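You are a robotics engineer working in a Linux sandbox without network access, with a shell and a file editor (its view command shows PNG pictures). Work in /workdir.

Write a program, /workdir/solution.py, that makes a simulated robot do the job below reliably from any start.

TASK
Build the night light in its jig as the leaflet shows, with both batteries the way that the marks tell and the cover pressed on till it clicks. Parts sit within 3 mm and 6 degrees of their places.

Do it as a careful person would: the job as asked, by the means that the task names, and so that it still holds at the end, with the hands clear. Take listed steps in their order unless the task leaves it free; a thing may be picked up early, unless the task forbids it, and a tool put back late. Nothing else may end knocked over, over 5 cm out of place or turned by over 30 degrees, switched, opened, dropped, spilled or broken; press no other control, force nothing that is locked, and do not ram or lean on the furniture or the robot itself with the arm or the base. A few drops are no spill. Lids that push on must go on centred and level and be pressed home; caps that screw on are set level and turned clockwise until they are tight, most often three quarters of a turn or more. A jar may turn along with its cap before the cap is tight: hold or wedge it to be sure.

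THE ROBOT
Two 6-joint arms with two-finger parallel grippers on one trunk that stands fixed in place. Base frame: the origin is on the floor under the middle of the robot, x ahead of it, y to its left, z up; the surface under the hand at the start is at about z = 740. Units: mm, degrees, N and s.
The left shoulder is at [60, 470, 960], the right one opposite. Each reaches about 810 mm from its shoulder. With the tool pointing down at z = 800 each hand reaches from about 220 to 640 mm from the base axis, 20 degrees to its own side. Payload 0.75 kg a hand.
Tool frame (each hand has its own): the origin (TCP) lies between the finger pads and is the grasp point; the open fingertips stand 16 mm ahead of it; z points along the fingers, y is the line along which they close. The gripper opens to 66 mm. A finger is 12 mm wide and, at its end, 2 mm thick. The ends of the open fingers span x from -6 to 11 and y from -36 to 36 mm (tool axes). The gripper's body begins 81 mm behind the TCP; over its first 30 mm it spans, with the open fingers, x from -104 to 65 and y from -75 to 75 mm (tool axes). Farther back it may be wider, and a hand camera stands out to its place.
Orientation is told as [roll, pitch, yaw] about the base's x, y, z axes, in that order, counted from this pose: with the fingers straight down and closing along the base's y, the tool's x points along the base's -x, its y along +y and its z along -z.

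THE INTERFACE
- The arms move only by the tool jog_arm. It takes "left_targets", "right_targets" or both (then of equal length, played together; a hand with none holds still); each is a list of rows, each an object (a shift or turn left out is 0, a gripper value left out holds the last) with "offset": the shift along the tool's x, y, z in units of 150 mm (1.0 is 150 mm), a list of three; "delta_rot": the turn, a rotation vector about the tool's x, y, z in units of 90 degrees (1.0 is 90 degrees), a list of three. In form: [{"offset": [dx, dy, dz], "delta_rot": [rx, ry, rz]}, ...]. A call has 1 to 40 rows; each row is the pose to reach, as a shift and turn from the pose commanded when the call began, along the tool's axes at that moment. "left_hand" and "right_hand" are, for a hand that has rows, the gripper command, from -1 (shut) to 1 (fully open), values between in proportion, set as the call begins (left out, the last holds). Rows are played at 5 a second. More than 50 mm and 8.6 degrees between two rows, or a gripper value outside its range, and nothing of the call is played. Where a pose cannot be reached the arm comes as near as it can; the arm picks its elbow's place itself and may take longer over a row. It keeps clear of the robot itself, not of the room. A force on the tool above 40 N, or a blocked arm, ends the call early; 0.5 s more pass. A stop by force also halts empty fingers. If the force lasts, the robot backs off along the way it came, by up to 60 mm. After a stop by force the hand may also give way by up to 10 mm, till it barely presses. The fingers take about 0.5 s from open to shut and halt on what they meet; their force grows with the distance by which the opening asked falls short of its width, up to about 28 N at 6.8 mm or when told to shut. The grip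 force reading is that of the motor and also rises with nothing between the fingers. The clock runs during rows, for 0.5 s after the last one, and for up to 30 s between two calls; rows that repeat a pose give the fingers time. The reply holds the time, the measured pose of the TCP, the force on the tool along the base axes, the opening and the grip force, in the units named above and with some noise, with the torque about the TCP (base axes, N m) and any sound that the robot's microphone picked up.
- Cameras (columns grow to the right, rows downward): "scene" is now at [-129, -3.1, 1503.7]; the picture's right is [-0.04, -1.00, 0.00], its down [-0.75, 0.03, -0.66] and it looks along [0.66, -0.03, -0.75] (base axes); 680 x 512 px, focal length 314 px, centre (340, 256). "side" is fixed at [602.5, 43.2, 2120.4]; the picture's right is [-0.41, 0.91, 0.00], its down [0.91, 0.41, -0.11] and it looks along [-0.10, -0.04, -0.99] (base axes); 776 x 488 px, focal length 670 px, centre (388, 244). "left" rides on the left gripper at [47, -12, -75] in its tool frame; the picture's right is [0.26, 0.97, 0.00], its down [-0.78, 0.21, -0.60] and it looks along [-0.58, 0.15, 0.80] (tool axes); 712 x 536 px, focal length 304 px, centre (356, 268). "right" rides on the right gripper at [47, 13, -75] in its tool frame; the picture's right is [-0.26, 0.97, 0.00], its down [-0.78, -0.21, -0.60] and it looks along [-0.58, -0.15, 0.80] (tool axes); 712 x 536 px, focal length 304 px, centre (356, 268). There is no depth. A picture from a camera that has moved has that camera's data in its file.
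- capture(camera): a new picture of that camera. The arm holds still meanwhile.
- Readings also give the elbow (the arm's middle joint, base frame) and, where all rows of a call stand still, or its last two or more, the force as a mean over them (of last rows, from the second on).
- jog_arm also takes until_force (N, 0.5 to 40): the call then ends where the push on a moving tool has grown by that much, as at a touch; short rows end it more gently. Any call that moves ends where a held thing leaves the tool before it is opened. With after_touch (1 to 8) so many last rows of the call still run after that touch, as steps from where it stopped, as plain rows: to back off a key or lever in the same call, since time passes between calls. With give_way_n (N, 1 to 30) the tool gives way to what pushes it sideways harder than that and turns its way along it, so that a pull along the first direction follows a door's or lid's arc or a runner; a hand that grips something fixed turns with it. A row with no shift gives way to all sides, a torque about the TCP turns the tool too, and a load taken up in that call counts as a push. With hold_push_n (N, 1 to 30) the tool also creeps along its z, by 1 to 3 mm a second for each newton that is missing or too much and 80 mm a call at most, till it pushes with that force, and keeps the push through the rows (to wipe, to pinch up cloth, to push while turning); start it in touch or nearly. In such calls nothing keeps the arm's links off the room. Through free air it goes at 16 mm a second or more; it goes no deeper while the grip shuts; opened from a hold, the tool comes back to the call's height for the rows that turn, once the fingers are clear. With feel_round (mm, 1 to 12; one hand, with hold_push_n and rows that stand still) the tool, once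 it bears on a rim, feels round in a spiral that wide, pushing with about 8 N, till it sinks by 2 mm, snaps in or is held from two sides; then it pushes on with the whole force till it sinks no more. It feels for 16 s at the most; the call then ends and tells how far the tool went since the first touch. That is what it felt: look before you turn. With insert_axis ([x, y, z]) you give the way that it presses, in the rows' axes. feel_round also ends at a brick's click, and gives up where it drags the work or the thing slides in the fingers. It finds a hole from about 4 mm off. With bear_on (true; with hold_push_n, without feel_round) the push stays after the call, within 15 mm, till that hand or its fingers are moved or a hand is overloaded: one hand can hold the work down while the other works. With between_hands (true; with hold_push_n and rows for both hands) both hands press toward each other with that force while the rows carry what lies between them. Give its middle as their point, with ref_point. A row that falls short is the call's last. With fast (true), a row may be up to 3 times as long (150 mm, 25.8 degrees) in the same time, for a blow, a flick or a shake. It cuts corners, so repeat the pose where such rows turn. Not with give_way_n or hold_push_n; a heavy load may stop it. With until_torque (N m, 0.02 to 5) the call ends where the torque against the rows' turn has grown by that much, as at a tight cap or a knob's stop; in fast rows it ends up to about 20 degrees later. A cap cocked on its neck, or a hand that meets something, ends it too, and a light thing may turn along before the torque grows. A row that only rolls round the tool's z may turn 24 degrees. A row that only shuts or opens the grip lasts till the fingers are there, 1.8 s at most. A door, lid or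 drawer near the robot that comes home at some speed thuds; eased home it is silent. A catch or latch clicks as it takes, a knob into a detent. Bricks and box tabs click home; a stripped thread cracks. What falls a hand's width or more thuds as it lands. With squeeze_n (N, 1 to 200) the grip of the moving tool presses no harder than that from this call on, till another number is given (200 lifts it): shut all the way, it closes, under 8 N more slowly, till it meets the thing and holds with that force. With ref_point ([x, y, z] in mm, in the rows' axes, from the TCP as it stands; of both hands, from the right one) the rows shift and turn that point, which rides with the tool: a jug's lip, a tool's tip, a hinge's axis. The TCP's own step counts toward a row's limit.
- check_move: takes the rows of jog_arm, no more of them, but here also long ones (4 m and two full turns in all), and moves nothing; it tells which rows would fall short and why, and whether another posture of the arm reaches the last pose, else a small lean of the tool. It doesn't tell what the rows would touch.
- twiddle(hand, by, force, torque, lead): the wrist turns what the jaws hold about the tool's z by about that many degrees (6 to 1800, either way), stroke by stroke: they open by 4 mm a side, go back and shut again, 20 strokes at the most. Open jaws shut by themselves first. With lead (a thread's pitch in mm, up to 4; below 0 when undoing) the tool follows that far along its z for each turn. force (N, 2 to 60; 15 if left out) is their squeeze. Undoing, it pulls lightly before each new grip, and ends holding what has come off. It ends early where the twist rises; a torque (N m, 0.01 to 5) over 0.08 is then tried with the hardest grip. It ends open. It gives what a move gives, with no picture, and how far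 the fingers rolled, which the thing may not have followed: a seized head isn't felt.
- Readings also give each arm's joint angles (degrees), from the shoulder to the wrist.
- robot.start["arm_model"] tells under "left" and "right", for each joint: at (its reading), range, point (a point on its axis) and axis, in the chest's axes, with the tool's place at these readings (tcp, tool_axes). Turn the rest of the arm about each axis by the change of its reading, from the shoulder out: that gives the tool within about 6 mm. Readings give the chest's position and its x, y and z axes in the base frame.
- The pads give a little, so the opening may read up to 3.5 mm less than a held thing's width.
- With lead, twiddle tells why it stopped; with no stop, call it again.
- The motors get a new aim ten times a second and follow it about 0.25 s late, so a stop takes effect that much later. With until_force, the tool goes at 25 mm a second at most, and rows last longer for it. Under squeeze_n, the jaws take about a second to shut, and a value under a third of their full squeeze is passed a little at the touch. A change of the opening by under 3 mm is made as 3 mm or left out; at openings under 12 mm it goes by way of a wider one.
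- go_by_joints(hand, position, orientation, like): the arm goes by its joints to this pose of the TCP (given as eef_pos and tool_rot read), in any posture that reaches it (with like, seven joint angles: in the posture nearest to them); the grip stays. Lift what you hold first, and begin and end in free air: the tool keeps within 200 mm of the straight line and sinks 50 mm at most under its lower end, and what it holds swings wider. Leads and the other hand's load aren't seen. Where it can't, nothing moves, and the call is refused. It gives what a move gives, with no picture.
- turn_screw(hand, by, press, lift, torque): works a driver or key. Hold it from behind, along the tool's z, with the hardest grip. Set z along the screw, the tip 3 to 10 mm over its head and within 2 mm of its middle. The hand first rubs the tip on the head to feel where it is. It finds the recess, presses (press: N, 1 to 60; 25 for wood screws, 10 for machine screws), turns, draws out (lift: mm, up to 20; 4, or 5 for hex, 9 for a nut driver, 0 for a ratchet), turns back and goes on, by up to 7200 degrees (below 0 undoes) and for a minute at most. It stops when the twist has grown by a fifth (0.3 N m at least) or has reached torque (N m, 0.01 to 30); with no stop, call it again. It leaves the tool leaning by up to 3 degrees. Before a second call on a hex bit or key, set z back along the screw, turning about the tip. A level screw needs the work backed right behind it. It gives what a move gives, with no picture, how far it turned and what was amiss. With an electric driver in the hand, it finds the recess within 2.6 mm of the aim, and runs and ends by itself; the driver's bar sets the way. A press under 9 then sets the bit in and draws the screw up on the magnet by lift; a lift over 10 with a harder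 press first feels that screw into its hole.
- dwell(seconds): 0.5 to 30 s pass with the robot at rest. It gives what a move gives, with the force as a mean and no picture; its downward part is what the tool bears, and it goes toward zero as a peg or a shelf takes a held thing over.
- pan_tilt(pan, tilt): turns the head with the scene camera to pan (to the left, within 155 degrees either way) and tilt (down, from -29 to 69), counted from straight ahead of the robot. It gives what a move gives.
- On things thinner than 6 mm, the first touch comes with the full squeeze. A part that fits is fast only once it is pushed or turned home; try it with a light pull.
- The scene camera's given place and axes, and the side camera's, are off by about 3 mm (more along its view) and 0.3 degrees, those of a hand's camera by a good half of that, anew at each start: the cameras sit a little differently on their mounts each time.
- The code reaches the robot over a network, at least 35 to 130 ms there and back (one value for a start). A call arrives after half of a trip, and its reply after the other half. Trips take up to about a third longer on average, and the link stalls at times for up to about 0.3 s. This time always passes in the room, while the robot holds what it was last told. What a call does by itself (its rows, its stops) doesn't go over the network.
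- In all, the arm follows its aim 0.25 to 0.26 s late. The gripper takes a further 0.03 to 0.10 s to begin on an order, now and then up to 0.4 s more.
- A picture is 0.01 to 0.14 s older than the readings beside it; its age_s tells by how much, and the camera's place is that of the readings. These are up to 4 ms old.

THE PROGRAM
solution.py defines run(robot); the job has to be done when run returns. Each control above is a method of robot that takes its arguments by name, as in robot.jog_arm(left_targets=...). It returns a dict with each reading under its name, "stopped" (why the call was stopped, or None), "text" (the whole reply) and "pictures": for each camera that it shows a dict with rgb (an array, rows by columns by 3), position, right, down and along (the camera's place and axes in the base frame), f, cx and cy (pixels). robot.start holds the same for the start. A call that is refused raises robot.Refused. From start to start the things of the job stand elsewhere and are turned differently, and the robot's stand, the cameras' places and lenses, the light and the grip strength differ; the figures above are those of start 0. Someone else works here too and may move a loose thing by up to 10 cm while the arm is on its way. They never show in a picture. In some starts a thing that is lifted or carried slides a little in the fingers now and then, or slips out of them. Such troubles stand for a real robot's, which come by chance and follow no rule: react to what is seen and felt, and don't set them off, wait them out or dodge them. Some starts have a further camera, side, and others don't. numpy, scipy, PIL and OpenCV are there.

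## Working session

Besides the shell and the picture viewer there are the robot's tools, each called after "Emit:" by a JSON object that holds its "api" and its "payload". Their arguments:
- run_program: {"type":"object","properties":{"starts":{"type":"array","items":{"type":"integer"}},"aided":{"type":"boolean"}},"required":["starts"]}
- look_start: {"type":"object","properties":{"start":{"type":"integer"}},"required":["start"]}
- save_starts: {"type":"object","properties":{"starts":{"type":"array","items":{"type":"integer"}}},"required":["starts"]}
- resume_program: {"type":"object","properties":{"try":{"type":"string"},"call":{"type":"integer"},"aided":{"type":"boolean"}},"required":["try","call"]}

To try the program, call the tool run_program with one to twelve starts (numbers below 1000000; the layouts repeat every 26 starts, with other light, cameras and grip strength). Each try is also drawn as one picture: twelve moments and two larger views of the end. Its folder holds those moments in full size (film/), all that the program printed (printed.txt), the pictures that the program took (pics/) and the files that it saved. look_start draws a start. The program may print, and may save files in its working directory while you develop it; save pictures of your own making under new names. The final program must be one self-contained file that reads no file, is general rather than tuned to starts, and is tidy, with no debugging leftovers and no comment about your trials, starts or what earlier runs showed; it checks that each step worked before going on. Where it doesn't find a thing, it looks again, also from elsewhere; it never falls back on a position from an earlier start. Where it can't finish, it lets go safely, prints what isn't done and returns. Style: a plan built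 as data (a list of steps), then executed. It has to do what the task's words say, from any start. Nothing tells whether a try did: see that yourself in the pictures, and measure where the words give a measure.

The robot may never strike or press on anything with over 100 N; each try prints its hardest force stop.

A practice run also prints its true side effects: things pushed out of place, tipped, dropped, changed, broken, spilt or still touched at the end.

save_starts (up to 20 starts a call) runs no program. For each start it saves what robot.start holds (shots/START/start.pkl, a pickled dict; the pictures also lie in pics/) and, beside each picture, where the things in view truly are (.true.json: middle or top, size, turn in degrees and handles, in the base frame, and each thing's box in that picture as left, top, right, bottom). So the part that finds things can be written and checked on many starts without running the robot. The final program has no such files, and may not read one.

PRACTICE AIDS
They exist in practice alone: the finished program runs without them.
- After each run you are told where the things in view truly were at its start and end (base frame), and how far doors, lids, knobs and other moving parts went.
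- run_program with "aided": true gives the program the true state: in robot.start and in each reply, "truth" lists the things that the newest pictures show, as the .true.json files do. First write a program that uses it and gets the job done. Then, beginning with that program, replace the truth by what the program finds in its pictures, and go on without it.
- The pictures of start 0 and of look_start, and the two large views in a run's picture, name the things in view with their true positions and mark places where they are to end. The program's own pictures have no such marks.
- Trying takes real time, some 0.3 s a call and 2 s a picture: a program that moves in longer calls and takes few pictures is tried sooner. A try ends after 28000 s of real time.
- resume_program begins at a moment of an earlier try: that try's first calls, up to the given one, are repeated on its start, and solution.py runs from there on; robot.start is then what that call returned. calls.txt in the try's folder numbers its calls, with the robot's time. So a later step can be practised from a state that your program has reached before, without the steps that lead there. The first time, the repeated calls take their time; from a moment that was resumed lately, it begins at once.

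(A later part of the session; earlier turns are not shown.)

```bash
cd /workdir && ls && wc -l src/*.py && cat src/i_builder.py
```

```text
an11.py
an11b.py
an14.py
an4.py
an_n.py
an_t.py
base.py
build.py
core.py
dev.py
e1.py
e2.py
ed.py
exp.py
lg.py
mont.py
offline.py
old
ov.py
pics
plot.py
runs
sh.sh
shots
sm.sh
solution.py
src
start0
t1.py
t2.py
t3.py
t_all.sh
t_dbg.py
t_hunt.py
t_plan.py
t_share.py
v
view_starts.py
vis.py
  188 src/a_geom.py
  172 src/b_things.py
  197 src/c_vision.py
  222 src/d_arms.py
  101 src/e_belief.py
  246 src/f_eyes.py
  269 src/g_planner.py
   90 src/h_hands.py
  361 src/i_builder.py
 1846 total


# ---------------------------------------------------------------- the job

SEATS = {**{name: ("jig", placed(bay, 0, 25)) for name, bay in zip(BATTERIES, BAYS)},
         "light bar": ("jig", placed(0, 0, 33)), "cover": ("jig", placed(0, 0, 13.8)),
         **{name: ("cover", placed(0, y, 42.4 - TAB_DEPTH)) for name, y in zip(PANES, (-12, 0, 12))}}
IN_SEAT = spread(0.5, 0.5, 0.3, 0.3, 0.2, 0.3)
LOOSE_PARTS = ("cover", "light bar") + BATTERIES
HEAD_POSES = ((0, 49), (18, 42), (-18, 42))
JIG_VIEWS = (((0.5, -0.6, -1), 260), ((0.7, -0.2, -0.9), 200), ((0.2, -0.5, -1), 170))
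SCAN_SPOTS = ((400, 120), (400, 340), (640, 340), (640, 120))
FEELERS = [(0, 0)] * 3 + [(0, 0.6), (0, -0.6), (0.8, 0), (-0.8, 0), (0, 1.1), (0, -1.1), (0, 0)]
ROUNDS = 20


class Builder:
    """The actions of the plan. Each does what is next for its aim, and returns True once it has checked that."""

    def __init__(self, robot):
        self.arms = Arms(robot)
        self.kinds, self.belief = make_kinds(), Belief(self.arms)
        self.eyes = Eyes(self.arms, self.belief, self.kinds)
        self.planner = Planner(self.eyes)
        self.hands = Hands(self.planner)
        self.seats, self.reds = dict(SEATS), np.zeros(len(BAYS))
        self.carry, self.last_side, self.clicked, self.presses = None, "left", set(), Counter()

    def carry_out(self, action, *details):
        """Repeats an action till it has worked; gives what went wrong last if it never does."""
        reason = "it would not stay in place"
        for _ in range(ROUNDS):
            try:
                self.steady()
                if action(self, *details):
                    return None
            except Trouble as trouble:
                reason = str(trouble)
        return reason

    def steady(self):
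        """Takes up the arms again after a stop, and notices a part that has left the fingers."""
        for side in SIDES:
            if self.arms[side].aim is None:
                self.arms.relax(side)
        self.eyes.update()
        if self.carry and not self.gripped(self.carry):
            name = self.carry.name
            self.release(None)
            self.belief.loosen(name, loose_doubt(name))

    # -------------------------------- getting ready

    def make_way(self):
        for side in sorted(SIDES, key=lambda side: -SIDES[side] * self.belief.pose(side)[1, 3]):
            self.arms.go(side, PARKED)
        return all(np.abs(self.arms[side].joints - PARKED).max() < 8 for side in SIDES)

    def survey(self, names):
        """Looks for things with the head camera, from several sides if need be."""
        for pan, tilt in HEAD_POSES:
            if missing := [name for name in names if name not in self.belief.local]:
                self.arms.call("pan_tilt", pan=pan, tilt=tilt)
                self.eyes.survey(missing)

    def take_stock(self):
        self.survey(FIXTURES + ("leaflet",) + LOOSE_PARTS)
        if any(name not in self.belief.local for name in FIXTURES):
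            raise Trouble("the jig, the tray or the rack is not in sight")
        found = [name for name in BATTERIES if name in self.belief.local]
        for name, pose in zip(found, sorted(map(self.belief.pose, found), key=lambda pose: -pose[1, 3])):
            self.belief.put(name, pose, loose_doubt(name))
        return True

    def study_jig(self, side):
        """Learns an arm's errors from pictures of its own fingers and of the jig, and reads the marks in the bays."""
        for gap in (44, 66):
            self.hands.grip(side, gap)
            self.eyes.track(self.eyes.capture(side), side, f"{side} hand")
        sightings = 0
        for towards, distance in JIG_VIEWS:
            if sightings < 2 or np.abs(self.reds).min() < 0.15:
                self.hands.watch(side, apply(self.belief.pose("jig"), 18 * Z), towards * np.array([1, SIDES[side], 1]), distance)
                if self.eyes.look(side, "jig"):
                    sightings += 1
                    self.reds += [self.eyes.redness(side, bay + MARK_REACH) - self.eyes.redness(side, bay - MARK_REACH)
                                  for bay in BAYS]
        self.hands.park(side)
        if sightings < 2 or np.abs(self.reds).min() < 0.15:
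            raise Trouble("the jig and its marks could not be made out")
        for name, red in zip(BATTERIES, self.reds):
            self.seats[name] = "jig", SEATS[name][1] @ swing(2, 0 if red > 0 else 180)
        return True

    # -------------------------------- finding a part

    def look_down(self, point, distance, lean=0.3):
        """Takes the camera of a near hand over a point; gives that hand."""
        side = self.last_side if abs(point[1]) < 60 else "left" if point[1] > 0 else "right"
        outward = unit((point - SHOULDER * [1, SIDES[side], 1]) * [1, 1, 0])
        self.hands.watch(side, point, lean * outward - Z, distance)
        return side

    def inspect(self, name):
        """Looks at a part from close by, and checks that its loose neighbours still lie where they did."""
        if name not in self.belief.local:
            return False
        if name in PANES:
            side = self.look_down(apply(self.belief.pose(name), 45 * Z), 190, 0.9)
            return self.eyes.look(side, "cover", name)
        side = self.look_down(self.belief.pose(name)[:3, 3], 180)
        seen = self.eyes.look(side, name)
        for other in LOOSE_PARTS:
            if other != name and other in self.belief.local and self.belief.parent[other] is None:
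                pose = self.belief.pose(other)
                if self.eyes.track(self.eyes.view, side, other) is False and not self.eyes.search(side, other):
                    self.belief.put(other, pose, loose_doubt(other))
        return seen or self.eyes.search(side, name) and self.eyes.look(side, name)

    def guesses(self, name):
        """Puts a missing part at one likely place after another: a pane in its slots, others where the cameras find them."""
        if name in PANES:
            for base, place in (("rack", self.eyes.slots[name]), self.seats[name]):
                self.belief.put(name, place, IN_SLOT, base)
                yield
            return
        self.eyes.forget(name)
        self.survey((name,))
        yield
        for sign, (x, y) in product(SIDES.values(), SCAN_SPOTS):
            side = self.look_down(np.array([x, sign * y, TABLE_TOP]), 300)
            self.eyes.look(side)
            self.eyes.search(side, name)
            yield

    def locate(self, name):
        on_jig = name in self.belief.local and self.belief.parent[name] == "jig"
        if not (on_jig and self.look_both("jig", name) or self.inspect(name)):
            self.withdraw()
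            if not any(self.inspect(name) for _ in self.guesses(name)):
                raise Trouble(f"the {name} is nowhere to be seen")

    def look_both(self, base, name):
        """Tracks a part and what it is set on, first with the watching hand; tells whether either camera saw it."""
        return any([self.eyes.look(side, base, name) for side in (OTHER[self.last_side], self.last_side)])

    def target(self, base, place):
        return self.belief.pose(base) @ place

    def misfit(self, name, goal):
        """How far the worse end of a part lies over a pose, and how far beside it."""
        ends = np.outer((-1, 1), self.kinds[name].hull[-1].corners[:, 0].max() * X)
        here, there = apply(self.belief.pose(name), ends), apply(goal, ends)
        offsets = min([here - there, here - there[::-1]][:1 + self.kinds[name].two_ended], key=np.linalg.norm)
        return offsets[:, 2].max(), np.linalg.norm(offsets[:, :2], axis=1).max()

    # -------------------------------- handling a part

    def gripped(self, carry):
        return carry.width - min(5, 0.7 * carry.width) < self.arms[carry.side].gap < carry.width + 5

    def line_up(self, side, node, goal, rises, look):
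        """Comes down toward a goal in stages, and looks before each."""
        for rise in rises:
            look()
            self.hands.come(side, node, raised(goal(), rise))
            self.hands.trim(side, node, goal(), 0.7)

    def reach(self, side, name, grip, gap, rises):
        """Brings the fingers down to a pose on a part that lies still. A pane shows only its edge, so its slot is watched."""
        hand, planned = f"{side} hand", self.belief.pose(name)

        def goal():
            return self.belief.pose(name) @ grip

        def look():
            if name in PANES:
                self.eyes.look(side, self.belief.parent[name])
            elif self.eyes.look(side, name) is False or max(apart(planned, self.belief.pose(name))) > 8:
                self.hands.rise(side, 25)
                raise Trouble(f"the {name} is not where it was")

        self.last_side = side
        self.hands.grip(side, gap)
        self.hands.travel(side, self.hands.posture_for(side, hand, raised(goal(), self.kinds[name].headroom)))
        self.line_up(side, hand, goal, rises, look)
        self.hands.come(side, hand, raised(goal(), 0.5), rises[-1] - 1)
        self.hands.sink(side, hand, goal())

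    def pick(self, carry):
        name, side, headroom = carry.name, carry.side, self.kinds[carry.name].headroom
        self.reach(side, name, carry.stance @ carry.grip, carry.opening, (headroom - 9, headroom - 9, 6))
        self.hands.grip(side, 0)
        if not self.gripped(carry):
            self.hands.grip(side, carry.opening)
            self.hands.rise(side, headroom)
            self.belief.loosen(name, loose_doubt(name))
            raise Trouble(f"the fingers missed the {name}")
        self.carry, self.presses[name], carry.width = carry, 0, max(carry.width, self.arms[side].gap)
        self.eyes.take_hold(side, name, np.abs(np.round(carry.grip[:3, 1])))
        self.hands.rise(side, headroom)

    def release(self, parent):
        """Opens the fingers and draws them off; the part is then taken to rest on the parent."""
        carry = self.carry
        self.hands.grip(carry.side, release_gap(carry.width))
        self.belief.hang(carry.name, parent, LET_GO)
        self.carry = None
        self.hands.rise(carry.side, self.kinds[carry.name].headroom)

    def bring(self):
        """Carries the part in the hand over its place; gives the stance in which it is to be put there."""
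        name, side, target = self.carry.name, self.carry.side, self.target(self.carry.base, self.carry.place)
        put = self.planner.put(self.carry, target)
        if not put:
            raise Trouble(f"the {name} can't be put down as it is held")
        self.hands.travel(side, self.hands.posture_for(side, name, raised(target @ put[1], self.kinds[name].headroom)))
        self.belief.loosen(name, pad_doubt(self.belief.local[name], SLID) / 4)
        return put[1]

    def lay_down(self):
        name, side, goal = self.carry.name, self.carry.side, self.carry.place @ self.bring()
        self.line_up(side, name, lambda: goal, (12,), lambda: self.eyes.look(side, name))
        self.hands.come(side, name, raised(goal, 2))
        self.hands.sink(side, name, raised(goal, -8))
        self.release(None)

    def insert(self):
        """Sets the part in the hand lightly on its place, again and again till the guides have it, and lets it go."""
        name, side, base = self.carry.name, self.carry.side, self.carry.base
        kind, stance, clicks = self.kinds[name], self.bring(), self.arms.clicks

        def goal():
            return self.target(base, self.carry.place) @ stance

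        def look():
            if not self.look_both(base, name) and base != "rack":
                self.belief.loosen(name, pad_doubt(self.belief.local[name], SLID))
                raise Trouble(f"the {name} can't be seen in the hand")

        avoid = [shape for rise in (0, kind.headroom) for shape in
                 self.planner.arm_as_obstacle(side, self.hands.posture_for(side, name, raised(goal(), rise)))]
        self.hands.watch(OTHER[side], goal()[:3, 3] + kind.entry * Z, np.array([0.35, SIDES[side], -0.75]), 200, avoid)
        self.line_up(side, name, goal, (kind.headroom - 9, kind.entry + 7), look)
        look()
        for x, y in FEELERS:
            aim = goal() @ frame((x, y, 0))
            self.hands.come(side, name, raised(aim, kind.entry - 3))
            self.hands.sink(side, name, aim)
            if self.arms.clicks > clicks:
                break
            self.hands.trim(side, name, aim, 0.4)
            self.belief.loosen(f"{side} hand", HAND_PLAY)
            self.belief.loosen(name, pad_doubt(self.belief.local[name], PINCHED) / 2)
            look()
            if self.misfit(name, goal())[0] < kind.caught:
                break
        else:
            raise Trouble(f"the {name} does not go into its place")
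        if kind.forces and (self.arms.clicks > clicks or self.arms.push_till_click(side, kind.forces[0])):
            self.clicked.add(name)
        self.release(base)

    def set_aside(self):
        """Gives the part in the hand another place to go to: a pane's slot in the rack, or a free part of the table."""
        carry = self.carry
        if carry.name in PANES:
            carry.base, carry.place = self.seats[carry.name] if carry.base == "rack" else ("rack", self.eyes.slots[carry.name])
        elif (rest := self.planner.nearest_rest(carry)) is not None:
            carry.base, carry.place = None, rest

    def deliver(self):
        """Puts the part in the hand where it is bound. After a setback it is lifted clear, and after two set aside."""
        carry = self.carry
        try:
            self.insert() if carry.base else self.lay_down()
        except Trouble:
            self.steady()
            if self.carry:
                over, beside = self.misfit(carry.name, self.target(carry.base, carry.place))
                if beside < 30 and over < self.kinds[carry.name].headroom:
                    self.hands.rise(carry.side, self.kinds[carry.name].headroom - over)
                carry.setbacks += 1
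                if carry.setbacks % 2 == 0:
                    self.set_aside()
            raise

    def press(self, name):
        """Presses a part home with the fingertips."""
        self.presses[name] += 1
        if touch := self.planner.touch(name, self.last_side):
            side, grip, gap = touch
            clicks = self.arms.clicks
            self.reach(side, name, grip, gap, (16, 8))
            if self.arms.clicks > clicks or self.arms.push_till_click(side, self.kinds[name].forces[1]):
                self.clicked.add(name)
            self.hands.rise(side, self.kinds[name].headroom)
            self.belief.loosen(name, 4 * LET_GO)

    def choose_carry(self, name):
        """The next carry for a part, or for another one that lies in its way."""
        if carry := self.planner.first_carry(name, self.target(*self.seats[name])):
            if carry.place is None:
                carry.base, carry.place = self.seats[name]
            return carry
        for other in LOOSE_PARTS:
            if other in self.belief.local and other not in (name, *self.eyes.fixed) and self.planner.in_the_way(name, other):
                self.locate(other)
                if carry := self.planner.relay(other, self.target(*self.seats[other])):
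                    return carry
        raise Trouble(f"neither hand can take the {name} to its seat")

    def seat(self, name):
        """Takes a part one stage nearer to its seat. It is there once it has clicked or is seen there."""
        kind, (base, place) = self.kinds[name], self.seats[name]
        if self.carry:
            self.deliver()
            return False
        if name not in self.clicked:
            self.locate(name)
            over, beside = self.misfit(name, self.target(base, place))
            if kind.forces and over < kind.caught and beside < 3.5 and self.presses[name] < 2:
                self.press(name)
                return False
            if over > (1.5 if kind.forces else 3) or beside > 3.5:
                self.pick(self.choose_carry(name))
                return False
        self.belief.put(name, place, IN_SLOT if name in PANES else IN_SEAT, base)
        self.eyes.fixed.add(name)
        return True

    def let_go(self):
        if self.carry:
            if self.carry.base not in (None, "rack"):
                self.set_aside()
            self.deliver()
        return not self.carry

    def withdraw(self):
        for side in (OTHER[self.last_side], self.last_side):
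            self.hands.park(side)
        return True


PLAN = [("move the arms out of the head camera's view", Builder.make_way),
        ("find the things on the table", Builder.take_stock),
        ("study the jig with the left hand", Builder.study_jig, "left"),
        ("study the jig with the right hand", Builder.study_jig, "right"),
        *[(f"fit the {name}", Builder.seat, name) for name in SEATS],
        ("take the hands clear", Builder.withdraw)]


def run(robot):
    builder = Builder(robot)
    for index, (_, action, *details) in enumerate(PLAN):
        if reason := builder.carry_out(action, *details):
            builder.carry_out(Builder.let_go)
            builder.carry_out(Builder.withdraw)
            print(f"Stopped because {reason}. Not done: " + "; ".join(step[0] for step in PLAN[index:]))
            return
    print("The night light is built.")
```

```bash
cd /workdir && cat src/h_hands.py src/g_planner.py
```

```text
# ---------------------------------------------------------------- moving

def line(start, end, pace):
    """Poses from start (left out) to end, at most pace mm or pace / 3 degrees apart."""
    twist = to_twist(inv(start) @ end)
    shares = np.linspace(0, 1, int(np.abs(twist * [1, 1, 1, 3, 3, 3]).max() / pace) + 2)[1:]
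    return [start @ from_twist(share * twist) for share in shares]


class Hands:
    """Moves the hands, and what they hold, to poses in the belief. A node is any frame that rides on an arm."""

    def __init__(self, planner):
        self.planner, self.eyes, self.arms, self.belief = planner, planner.eyes, planner.arms, planner.belief

    def posture_for(self, side, node, pose):
        """The true posture that brings a node to a pose."""
        return joints_for(side, pose @ self.belief.relative(node, side))

    def wished(self, side, node):
        """Where a node was last sent."""
        arm = self.arms[side]
        return tool_at(side, arm.sent - arm.trim + self.belief.local[side]) @ self.belief.relative(side, node)

    def height(self, node, goal):
        return self.belief.pose(node)[2, 3] - goal[2, 3]

    def follow(self, side, postures, calm=0):
        self.arms.follow(side, postures - self.belief.local[side], calm)
        self.eyes.update()

    def grip(self, side, gap):
        if gap == 0 or abs(self.arms[side].gap - gap) > 1.5:
            self.arms.grip(side, gap)
            self.eyes.update()

    def travel(self, side, posture, alone=False):
        """Goes through free air; if there is no way, it first rises and then sends the other arm off."""
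        remedies = [lambda: self.rise(side, 30)] + [lambda: self.park(OTHER[side], True)] * (not alone)
        while (way := self.planner.route(side, posture, self.arms[side].gap)) is None:
            if not remedies:
                raise Trouble(f"the {side} arm has no free way")
            remedies.pop()()
        self.arms[side].trim = np.zeros(6)
        self.follow(side, way)

    def park(self, side, alone=False):
        if np.abs(self.arms[side].joints - PARKED).max() > 8:
            self.travel(side, PARKED, alone)

    def watch(self, side, point, towards, distance, avoid=()):
        """Takes an empty hand to where its camera looks at a point, if there is such a place, and opens it wide."""
        posture = self.planner.viewpoint(side, point, towards, distance, self.planner.obstacles() + list(avoid))
        if posture is not None:
            self.travel(side, posture)
            self.grip(side, 66)

    def slide(self, side, node, goal, pace=4.0):
        self.follow(side, self.posture_for(side, node, np.array(line(self.wished(side, node), goal, pace))))

    def rise(self, side, height):
        start = self.wished(side, side)
        poses = line(start, raised(start, height / 3), 3) + line(raised(start, height / 3), raised(start, height), 8)
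        self.follow(side, self.posture_for(side, side, np.array(poses)))

    def come(self, side, node, goal, drop=9.0):
        """Comes straight down onto a pose from drop above it; so the joints' friction always acts the same way."""
        start, top = self.wished(side, node), raised(goal, drop)
        if apart(start, goal)[1] > 15 or np.isinf(self.planner.strain(side, self.posture_for(side, node, goal), 1.4 * LEEWAY)):
            raise Trouble(f"the {side} arm can't get there from where it stands")
        lifted, descent = raised(start, max(top[2, 3] - start[2, 3], 0)), line(top, goal, 2.3)
        poses = line(start, lifted, 5) + line(lifted, top, 5) + [top] + descent
        self.follow(side, self.posture_for(side, node, np.array(poses)), len(descent))

    def trim(self, side, node, goal, share):
        """Takes up a share of how far a node lies beside a pose, for the next moves."""
        arm, level = self.arms[side], raised(goal, self.height(node, goal))
        trim = arm.trim + share * (self.posture_for(side, node, level) - self.planner.posture(side))
        arm.trim = trim / max(np.abs(trim).max() / 1.5, 1)

    def sink(self, side, node, goal):
        """Lowers a node till it is at a pose, or till something holds it up."""
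        lag = 0.0
        while (height := self.height(node, goal)) > 0.7 and lag < 5:
            step = np.clip(height + 0.5, 2, 4)
            self.slide(side, node, raised(self.wished(side, node), -step), 2.3)
            gain = height - self.height(node, goal)
            lag = lag + step - gain if gain < step / 2 else 0.0


# ---------------------------------------------------------------- planning

LEANS = np.arange(-72, 73, 6)
BERTH, TIGHT, LEEWAY = 18.0, -0.5, 0.25
LIFTS = sorted(product([(0, 0)] + list(product((7, 14, 24), (0, 1))), repeat=2),
               key=lambda pair: sum(angle * (1 + 0.3 * fold) for angle, fold in pair))
REST_PLACES = [(x, y, yaw) for x in (340, 400) for y in range(-180, 181, 60) for yaw in range(-90, 90, 30)]
RELAY_COST = 5.0
FREE_SIGHT = unit(np.array([-0.27, 0.0, 1.0]))


@dataclass
class Carry:
    """One pick and put: the tool's pose on the part, the fingers' gap before and in the hold, and the pick's stance.

    The part is bound for the pose place on the thing base, or on the table if that is None.
    """
    name: str
    cost: float
    side: str
    grip: np.ndarray
    opening: float
    width: float
    stance: np.ndarray
    base: str = None
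    place: np.ndarray = None
    setbacks: int = 0


@dataclass
class Leg:
    """One end of a carry: for each stance and grip the tool's pose and its cost, with what the fingers must miss."""
    tools: np.ndarray
    costs: np.ndarray
    gaps: np.ndarray
    obstacles: list
    leeway: float


def grips_of(holds, margins=((0, 0),), slants=()):
    """Tool poses in the part's frame, with their openings, widths and costs. Both fingertips reach down to the hold."""
    grips = []
    rolls = [(swing(0, angle), np.sin(np.radians(abs(angle))), cost) for angle, cost in either_way(slants)]
    for lean, flip in product(LEANS, (0, 180)):
        tool = swing(1, lean) @ frame(axes=TOOL_DOWN) @ swing(2, flip) @ frame((-3, 0, -12))
        tool = raised(tool, -apply(tool, [(-2, 0, 16), (8, 0, 16)])[:, 2].min())
        awkward = (lean / 45) ** 2 + max(-tool[2, 0], 0) * 2.5
        for (along, height, yaw, width, cost), (roll, sine, slant_cost) in product(holds, rolls):
            pose = placed(along, 0, height - sine * width / 2, yaw) @ roll @ tool
            grips += [(pose, width + margin, width, awkward + cost + slant_cost + extra) for margin, extra in margins]
    return [np.array(column) for column in zip(*grips)]


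def release_gap(width):
    return np.clip(width + 7, 13, 66)


class Planner:
    """Chooses grips, viewpoints and routes. Postures here are true ones: readings plus their errors."""

    def __init__(self, eyes):
        self.eyes, self.arms, self.belief, self.kinds = eyes, eyes.arms, eyes.belief, eyes.kinds
        self.grips = {name: grips_of(kind.holds, kind.margins, kind.slants) for name, kind in self.kinds.items() if kind.holds}
        self.gripper = gripper_points()
        self.skins = {name: skin(self.kinds[name].hull, 8) for name in self.grips}

    def posture(self, side):
        return self.arms[side].joints + self.belief.local[side]

    def strain(self, side, postures, leeway=0.0):
        return strain(postures - self.belief.local[side], leeway)

    def held(self, side):
        return next((name for name in self.eyes.known() if self.belief.parent[name] == f"{side} hand"), None)

    def obstacles(self, without=()):
        names = [name for name in self.eyes.known()
                 if name not in without and name not in (self.held("left"), self.held("right"))]
        return [(ROOM, np.eye(4))] + [(self.kinds[name].hull, self.belief.pose(name)) for name in names]

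    def arm_as_obstacle(self, side, posture=None):
        frames, part = links(side, self.posture(side) if posture is None else posture), self.held(side)
        shapes = [(finger_solids(round(self.arms[side].gap)) + GRIPPER_BODY, frames[6]),
                  ([box(0, 0, 80, 90, -30, FOREARM + 40, "finger")], frames[2])]
        return shapes + ([(self.kinds[part].hull, frames[6] @ self.belief.local[part])] if part else [])

    def clearance(self, side, postures, gap, obstacles, load=None, far=30.0):
        """The least room that the arm, and the points of a load on it, have in each posture, up to far."""
        points, shifts, radii = self.gripper
        if load is not None:
            points, shifts, radii = np.vstack([points, load]), np.vstack([shifts, 0 * load]), np.r_[radii, 0 * load[:, 0]]
        points = points + np.reshape(gap, (-1, 1, 1)) * shifts
        frames = links(side, np.atleast_2d(postures))
        forearm = np.linspace(frames[2][:, :3, 3], frames[3][:, :3, 3], 9, axis=1)
        hand = points @ np.swapaxes(frames[6][:, :3, :3], 1, 2) + frames[6][:, None, :3, 3]
        room = np.full(len(hand), float(far))
        for points, radii in ((hand, radii), (forearm, np.full(9, 48.0))):
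            (xs, ys, zs), reach = np.moveaxis(points, -1, 0).copy(), radii.max() + far
            for solids, pose in obstacles:
                corners = apply(pose, np.vstack([solid.corners for solid in solids]))
                low, high = corners.min(0) - reach, corners.max(0) + reach
                rows, columns = np.nonzero((zs < high[2]) & (zs > low[2]) & (xs < high[0]) & (xs > low[0])
                                           & (ys < high[1]) & (ys > low[1]))
                if len(rows):
                    local = apply(inv(pose), points[rows, columns])
                    np.minimum.at(room, rows, np.min([solid.clearance(local) for solid in solids], 0) - radii[columns])
        return room

    def route(self, side, goal, gap):
        """Postures from here to the goal that keep clear of everything, or None."""
        start, part = self.posture(side), self.held(side)
        load = apply(self.belief.local[part], self.skins[part]) if part else None
        obstacles = self.obstacles() + self.arm_as_obstacle(OTHER[side])
        ends = self.clearance(side, [start, goal], gap, obstacles, load)
        if ends[1] < 0:
            return None
        for lifts in LIFTS:
            tops = [end + angle * np.array([0, -1 - 0.6 * fold, 1.3 * fold, 0, 0.3 * fold, 0])
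                    for end, (angle, fold) in zip((start, goal), lifts)]
            stops = [start, *tops, goal]
            way = np.vstack([between(side, a, b, 24) for a, b in zip(stops, stops[1:]) if np.any(a != b)] or [[goal]])
            tools = tool_at(side, np.vstack([start, way]))
            gone = np.cumsum([sum(apart(a, b) * np.array([1, 2])) for a, b in zip(tools, tools[1:])])
            wanted = np.minimum(BERTH, np.minimum(ends[0] + 0.15 * gone, ends[1] + 0.15 * (gone[-1] - gone)) - 2)
            if np.all(self.clearance(side, way, gap, obstacles, load) >= wanted):
                return way
        return None

    def crowding(self, side, tools, rise, gaps, obstacles, leeway=0.0):
        """The cost of coming down by rise onto each of these tool poses."""
        room, least = np.full(len(tools), 60.0), TIGHT - 6 * leeway
        for lift in np.unique(np.linspace(0, rise, 3)):
            free = np.flatnonzero(room >= least)
            for batch in (free[first:first + 200] for first in range(0, len(free), 200)):
                postures = joints_for(side, raised(tools[batch], lift))
                room[batch] = np.minimum(room[batch], self.clearance(side, postures, gaps[batch], obstacles, far=3))
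        return np.where(room < least, np.inf, np.maximum(3 - room, 0) ** 2 / 2)

    def leg(self, side, name, pose, stances, grips, gaps, obstacles, leeway=0.0):
        turns, costs = stances
        tools = pose @ turns[:, None] @ grips
        strains = [[self.strain(side, joints_for(side, raised(row, rise)), leeway) for row in tools]
                   for rise in (0, self.kinds[name].headroom)]
        return Leg(tools, costs[:, None] + np.maximum(*strains), gaps, obstacles, leeway)

    def cheapest(self, side, name, legs, grip_costs, limit=np.inf):
        """The cost, the best grip and a stance for each leg, or None.

        Crowding is slow to reckon and so is added only where it may change the choice.
        """
        checked = [np.zeros(leg.costs.shape, bool) for leg in legs]
        while True:
            totals = grip_costs + sum(leg.costs.min(0) for leg in legs)
            grips = np.argsort(totals)[:40]
            grips = grips[totals[grips] < limit]
            if not len(grips):
                return None
            stances = [np.argmin(leg.costs[:, grips], 0) for leg in legs]
            waiting = [~done[stance, grips] for done, stance in zip(checked, stances)]
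            if not any(wait[0] for wait in waiting):
                return totals[grips[0]], grips[0], [stance[0] for stance in stances]
            for leg, done, stance, wait in zip(legs, checked, stances, waiting):
                chosen = stance[wait], grips[wait]
                leg.costs[chosen] += self.crowding(side, leg.tools[chosen], self.kinds[name].headroom, leg.gaps[chosen[1]],
                                                   leg.obstacles, leg.leeway)
                done[chosen] = True

    def carry(self, name, source, target, limit=np.inf, without=()):
        """The best way for one hand to take a part from one pose to another."""
        kind, (grips, openings, widths, costs) = self.kinds[name], self.grips[name]
        others, best = self.obstacles((name, *without)), None
        for side in SIDES:
            legs = [self.leg(side, name, source, kind.picks, grips, openings, others + [(kind.hull, source)]),
                    self.leg(side, name, target, kind.puts, grips, release_gap(widths), others)]
            found = self.cheapest(side, name, legs, costs, best.cost if best else limit)
            if found:
                cost, grip, (stance, _) = found
                best = Carry(name, cost, side, grips[grip], openings[grip], widths[grip], kind.picks[0][stance])
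        return best

    def rests(self, name):
        """Poses on free parts of the table, near the robot."""
        kind, others = self.kinds[name], self.obstacles((name,))[1:]
        for (x, y, yaw), end in product(REST_PLACES, (0,) if kind.two_ended else (0, 180)):
            rest = placed(x, y, TABLE_TOP - kind.hull[0].corners[:, 2].min(), yaw + end)
            points = apply(rest, self.skins[name])
            if points[:, 0].min() > 280 and all(solid.clearance(apply(inv(pose), points)).min() > 30
                                                for solids, pose in others for solid in solids):
                yield rest

    def relay(self, name, target, limit=np.inf):
        """The first of two carries to the target, by way of a place on the table."""
        kind, (grips, openings, widths, costs), others = self.kinds[name], self.grips[name], self.obstacles((name,))
        source, rests, hopes, best = self.belief.pose(name), list(self.rests(name)), 0, None
        for pose, turns, gaps in ((source, kind.picks, openings), (target, kind.puts, release_gap(widths))):
            cheapest = np.full(len(rests), np.inf)
            for side in SIDES:
                leg = self.leg(side, name, pose, turns, grips, gaps, others)
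                totals = costs + leg.costs.min(0)
                usable = np.argsort(totals)[:min(3000, np.isfinite(totals).sum())]
                tools = leg.tools[leg.costs.argmin(0)[usable], usable]
                totals = totals[usable] + np.minimum(self.crowding(side, tools, 0, gaps[usable], others), 30)
                cheapest = np.minimum(cheapest, [np.min(totals + self.strain(side, joints_for(side, rest @ grips[usable])),
                                                        initial=np.inf) for rest in rests])
            hopes += cheapest
        for hope, rest in sorted(zip(hopes, rests), key=itemgetter(0))[:8]:
            first = self.carry(name, source, rest, limit) if hope < limit else None
            second = first and self.carry(name, rest, target, limit - first.cost)
            if second:
                best, first.place, limit = first, rest, first.cost + second.cost - 1
        return best

    def first_carry(self, name, target):
        """The carry to make now: to the target, or to a place on the table from which that goes better."""
        direct = self.carry(name, self.belief.pose(name), target)
        limit = (direct.cost if direct else np.inf) - RELAY_COST
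        return direct if name in PANES or limit < 3 else self.relay(name, target, limit) or direct

    def in_the_way(self, name, other):
        """Whether a part can't be taken anywhere as things are, but could without the other one."""
        source = self.belief.pose(name)
        return not self.carry(name, source, source) and bool(self.carry(name, source, source, without=(other,)))

    def put(self, carry, target):
        """The cost and the stance with which the part in the hand gets best to a target, or None."""
        name, puts = carry.name, self.kinds[carry.name].puts
        leg = self.leg(carry.side, name, target, puts, inv(self.belief.local[name])[None],
                       release_gap(np.array([carry.width])), self.obstacles(), LEEWAY)
        found = self.cheapest(carry.side, name, [leg], np.zeros(1))
        return found and (found[0], puts[0][found[2][0]])

    def nearest_rest(self, carry):
        """A place on the table for the part in the hand, or None."""
        here = self.belief.pose(carry.name)
        rests = sorted(self.rests(carry.name), key=lambda rest: np.dot(apart(here, rest), [1, 2]))
        offers = [(put[0], rest) for rest in rests[:60] if (put := self.put(carry, rest))]
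        return min(offers, key=itemgetter(0))[1] if offers else None

    def touch(self, name, near):
        """A hand, its pose on a part and its gap for pressing that home, or None; the near hand is preferred."""
        kind, offers = self.kinds[name], []
        grips, gaps, _, costs = grips_of(kind.presses)
        for side in SIDES:
            leg = self.leg(side, name, self.belief.pose(name), kind.picks, grips, gaps, self.obstacles((name,)))
            if found := self.cheapest(side, name, [leg], costs + 2 * (side != near)):
                cost, grip, (stance,) = found
                offers.append((cost, side, kind.picks[0][stance] @ grips[grip], gaps[grip]))
        return min(offers, key=itemgetter(0))[1:] if offers else None

    def viewpoint(self, side, point, towards, distance, obstacles):
        """A posture whose camera looks at a point from about this distance, about in this direction."""
        mount = self.belief.local[f"{side} camera"][:3, 3]
        azimuth, lean, twist, farther = np.array(list(product(
            range(0, 360, 30), range(0, 81, 16), range(0, 360, 20), (1, 1.2, 1.5, 1.9)))).T
        tools = swing(2, azimuth) @ swing(1, lean) @ swing(2, twist) @ frame(axes=TOOL_DOWN)
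        sights = tools[:, :3, :3] @ FREE_SIGHT
        tools[:, :3, 3] = point - distance * farther[:, None] * sights - tools[:, :3, :3] @ mount
        postures = joints_for(side, tools)
        costs = 12 * np.sum((sights - unit(towards)) ** 2, 1) + 6 * (farther - 1) + self.strain(side, postures)
        costs += np.abs(postures - self.posture(side)).max(1) / 60
        best = [index for index in np.argsort(costs)[:600] if np.isfinite(costs[index])]
        for first in range(0, len(best), 40):
            batch = postures[best[first:first + 40]]
            clear = self.clearance(side, batch, 66, obstacles) > BERTH + 6
            if clear.any():
                return batch[np.argmax(clear)]
        return None
```

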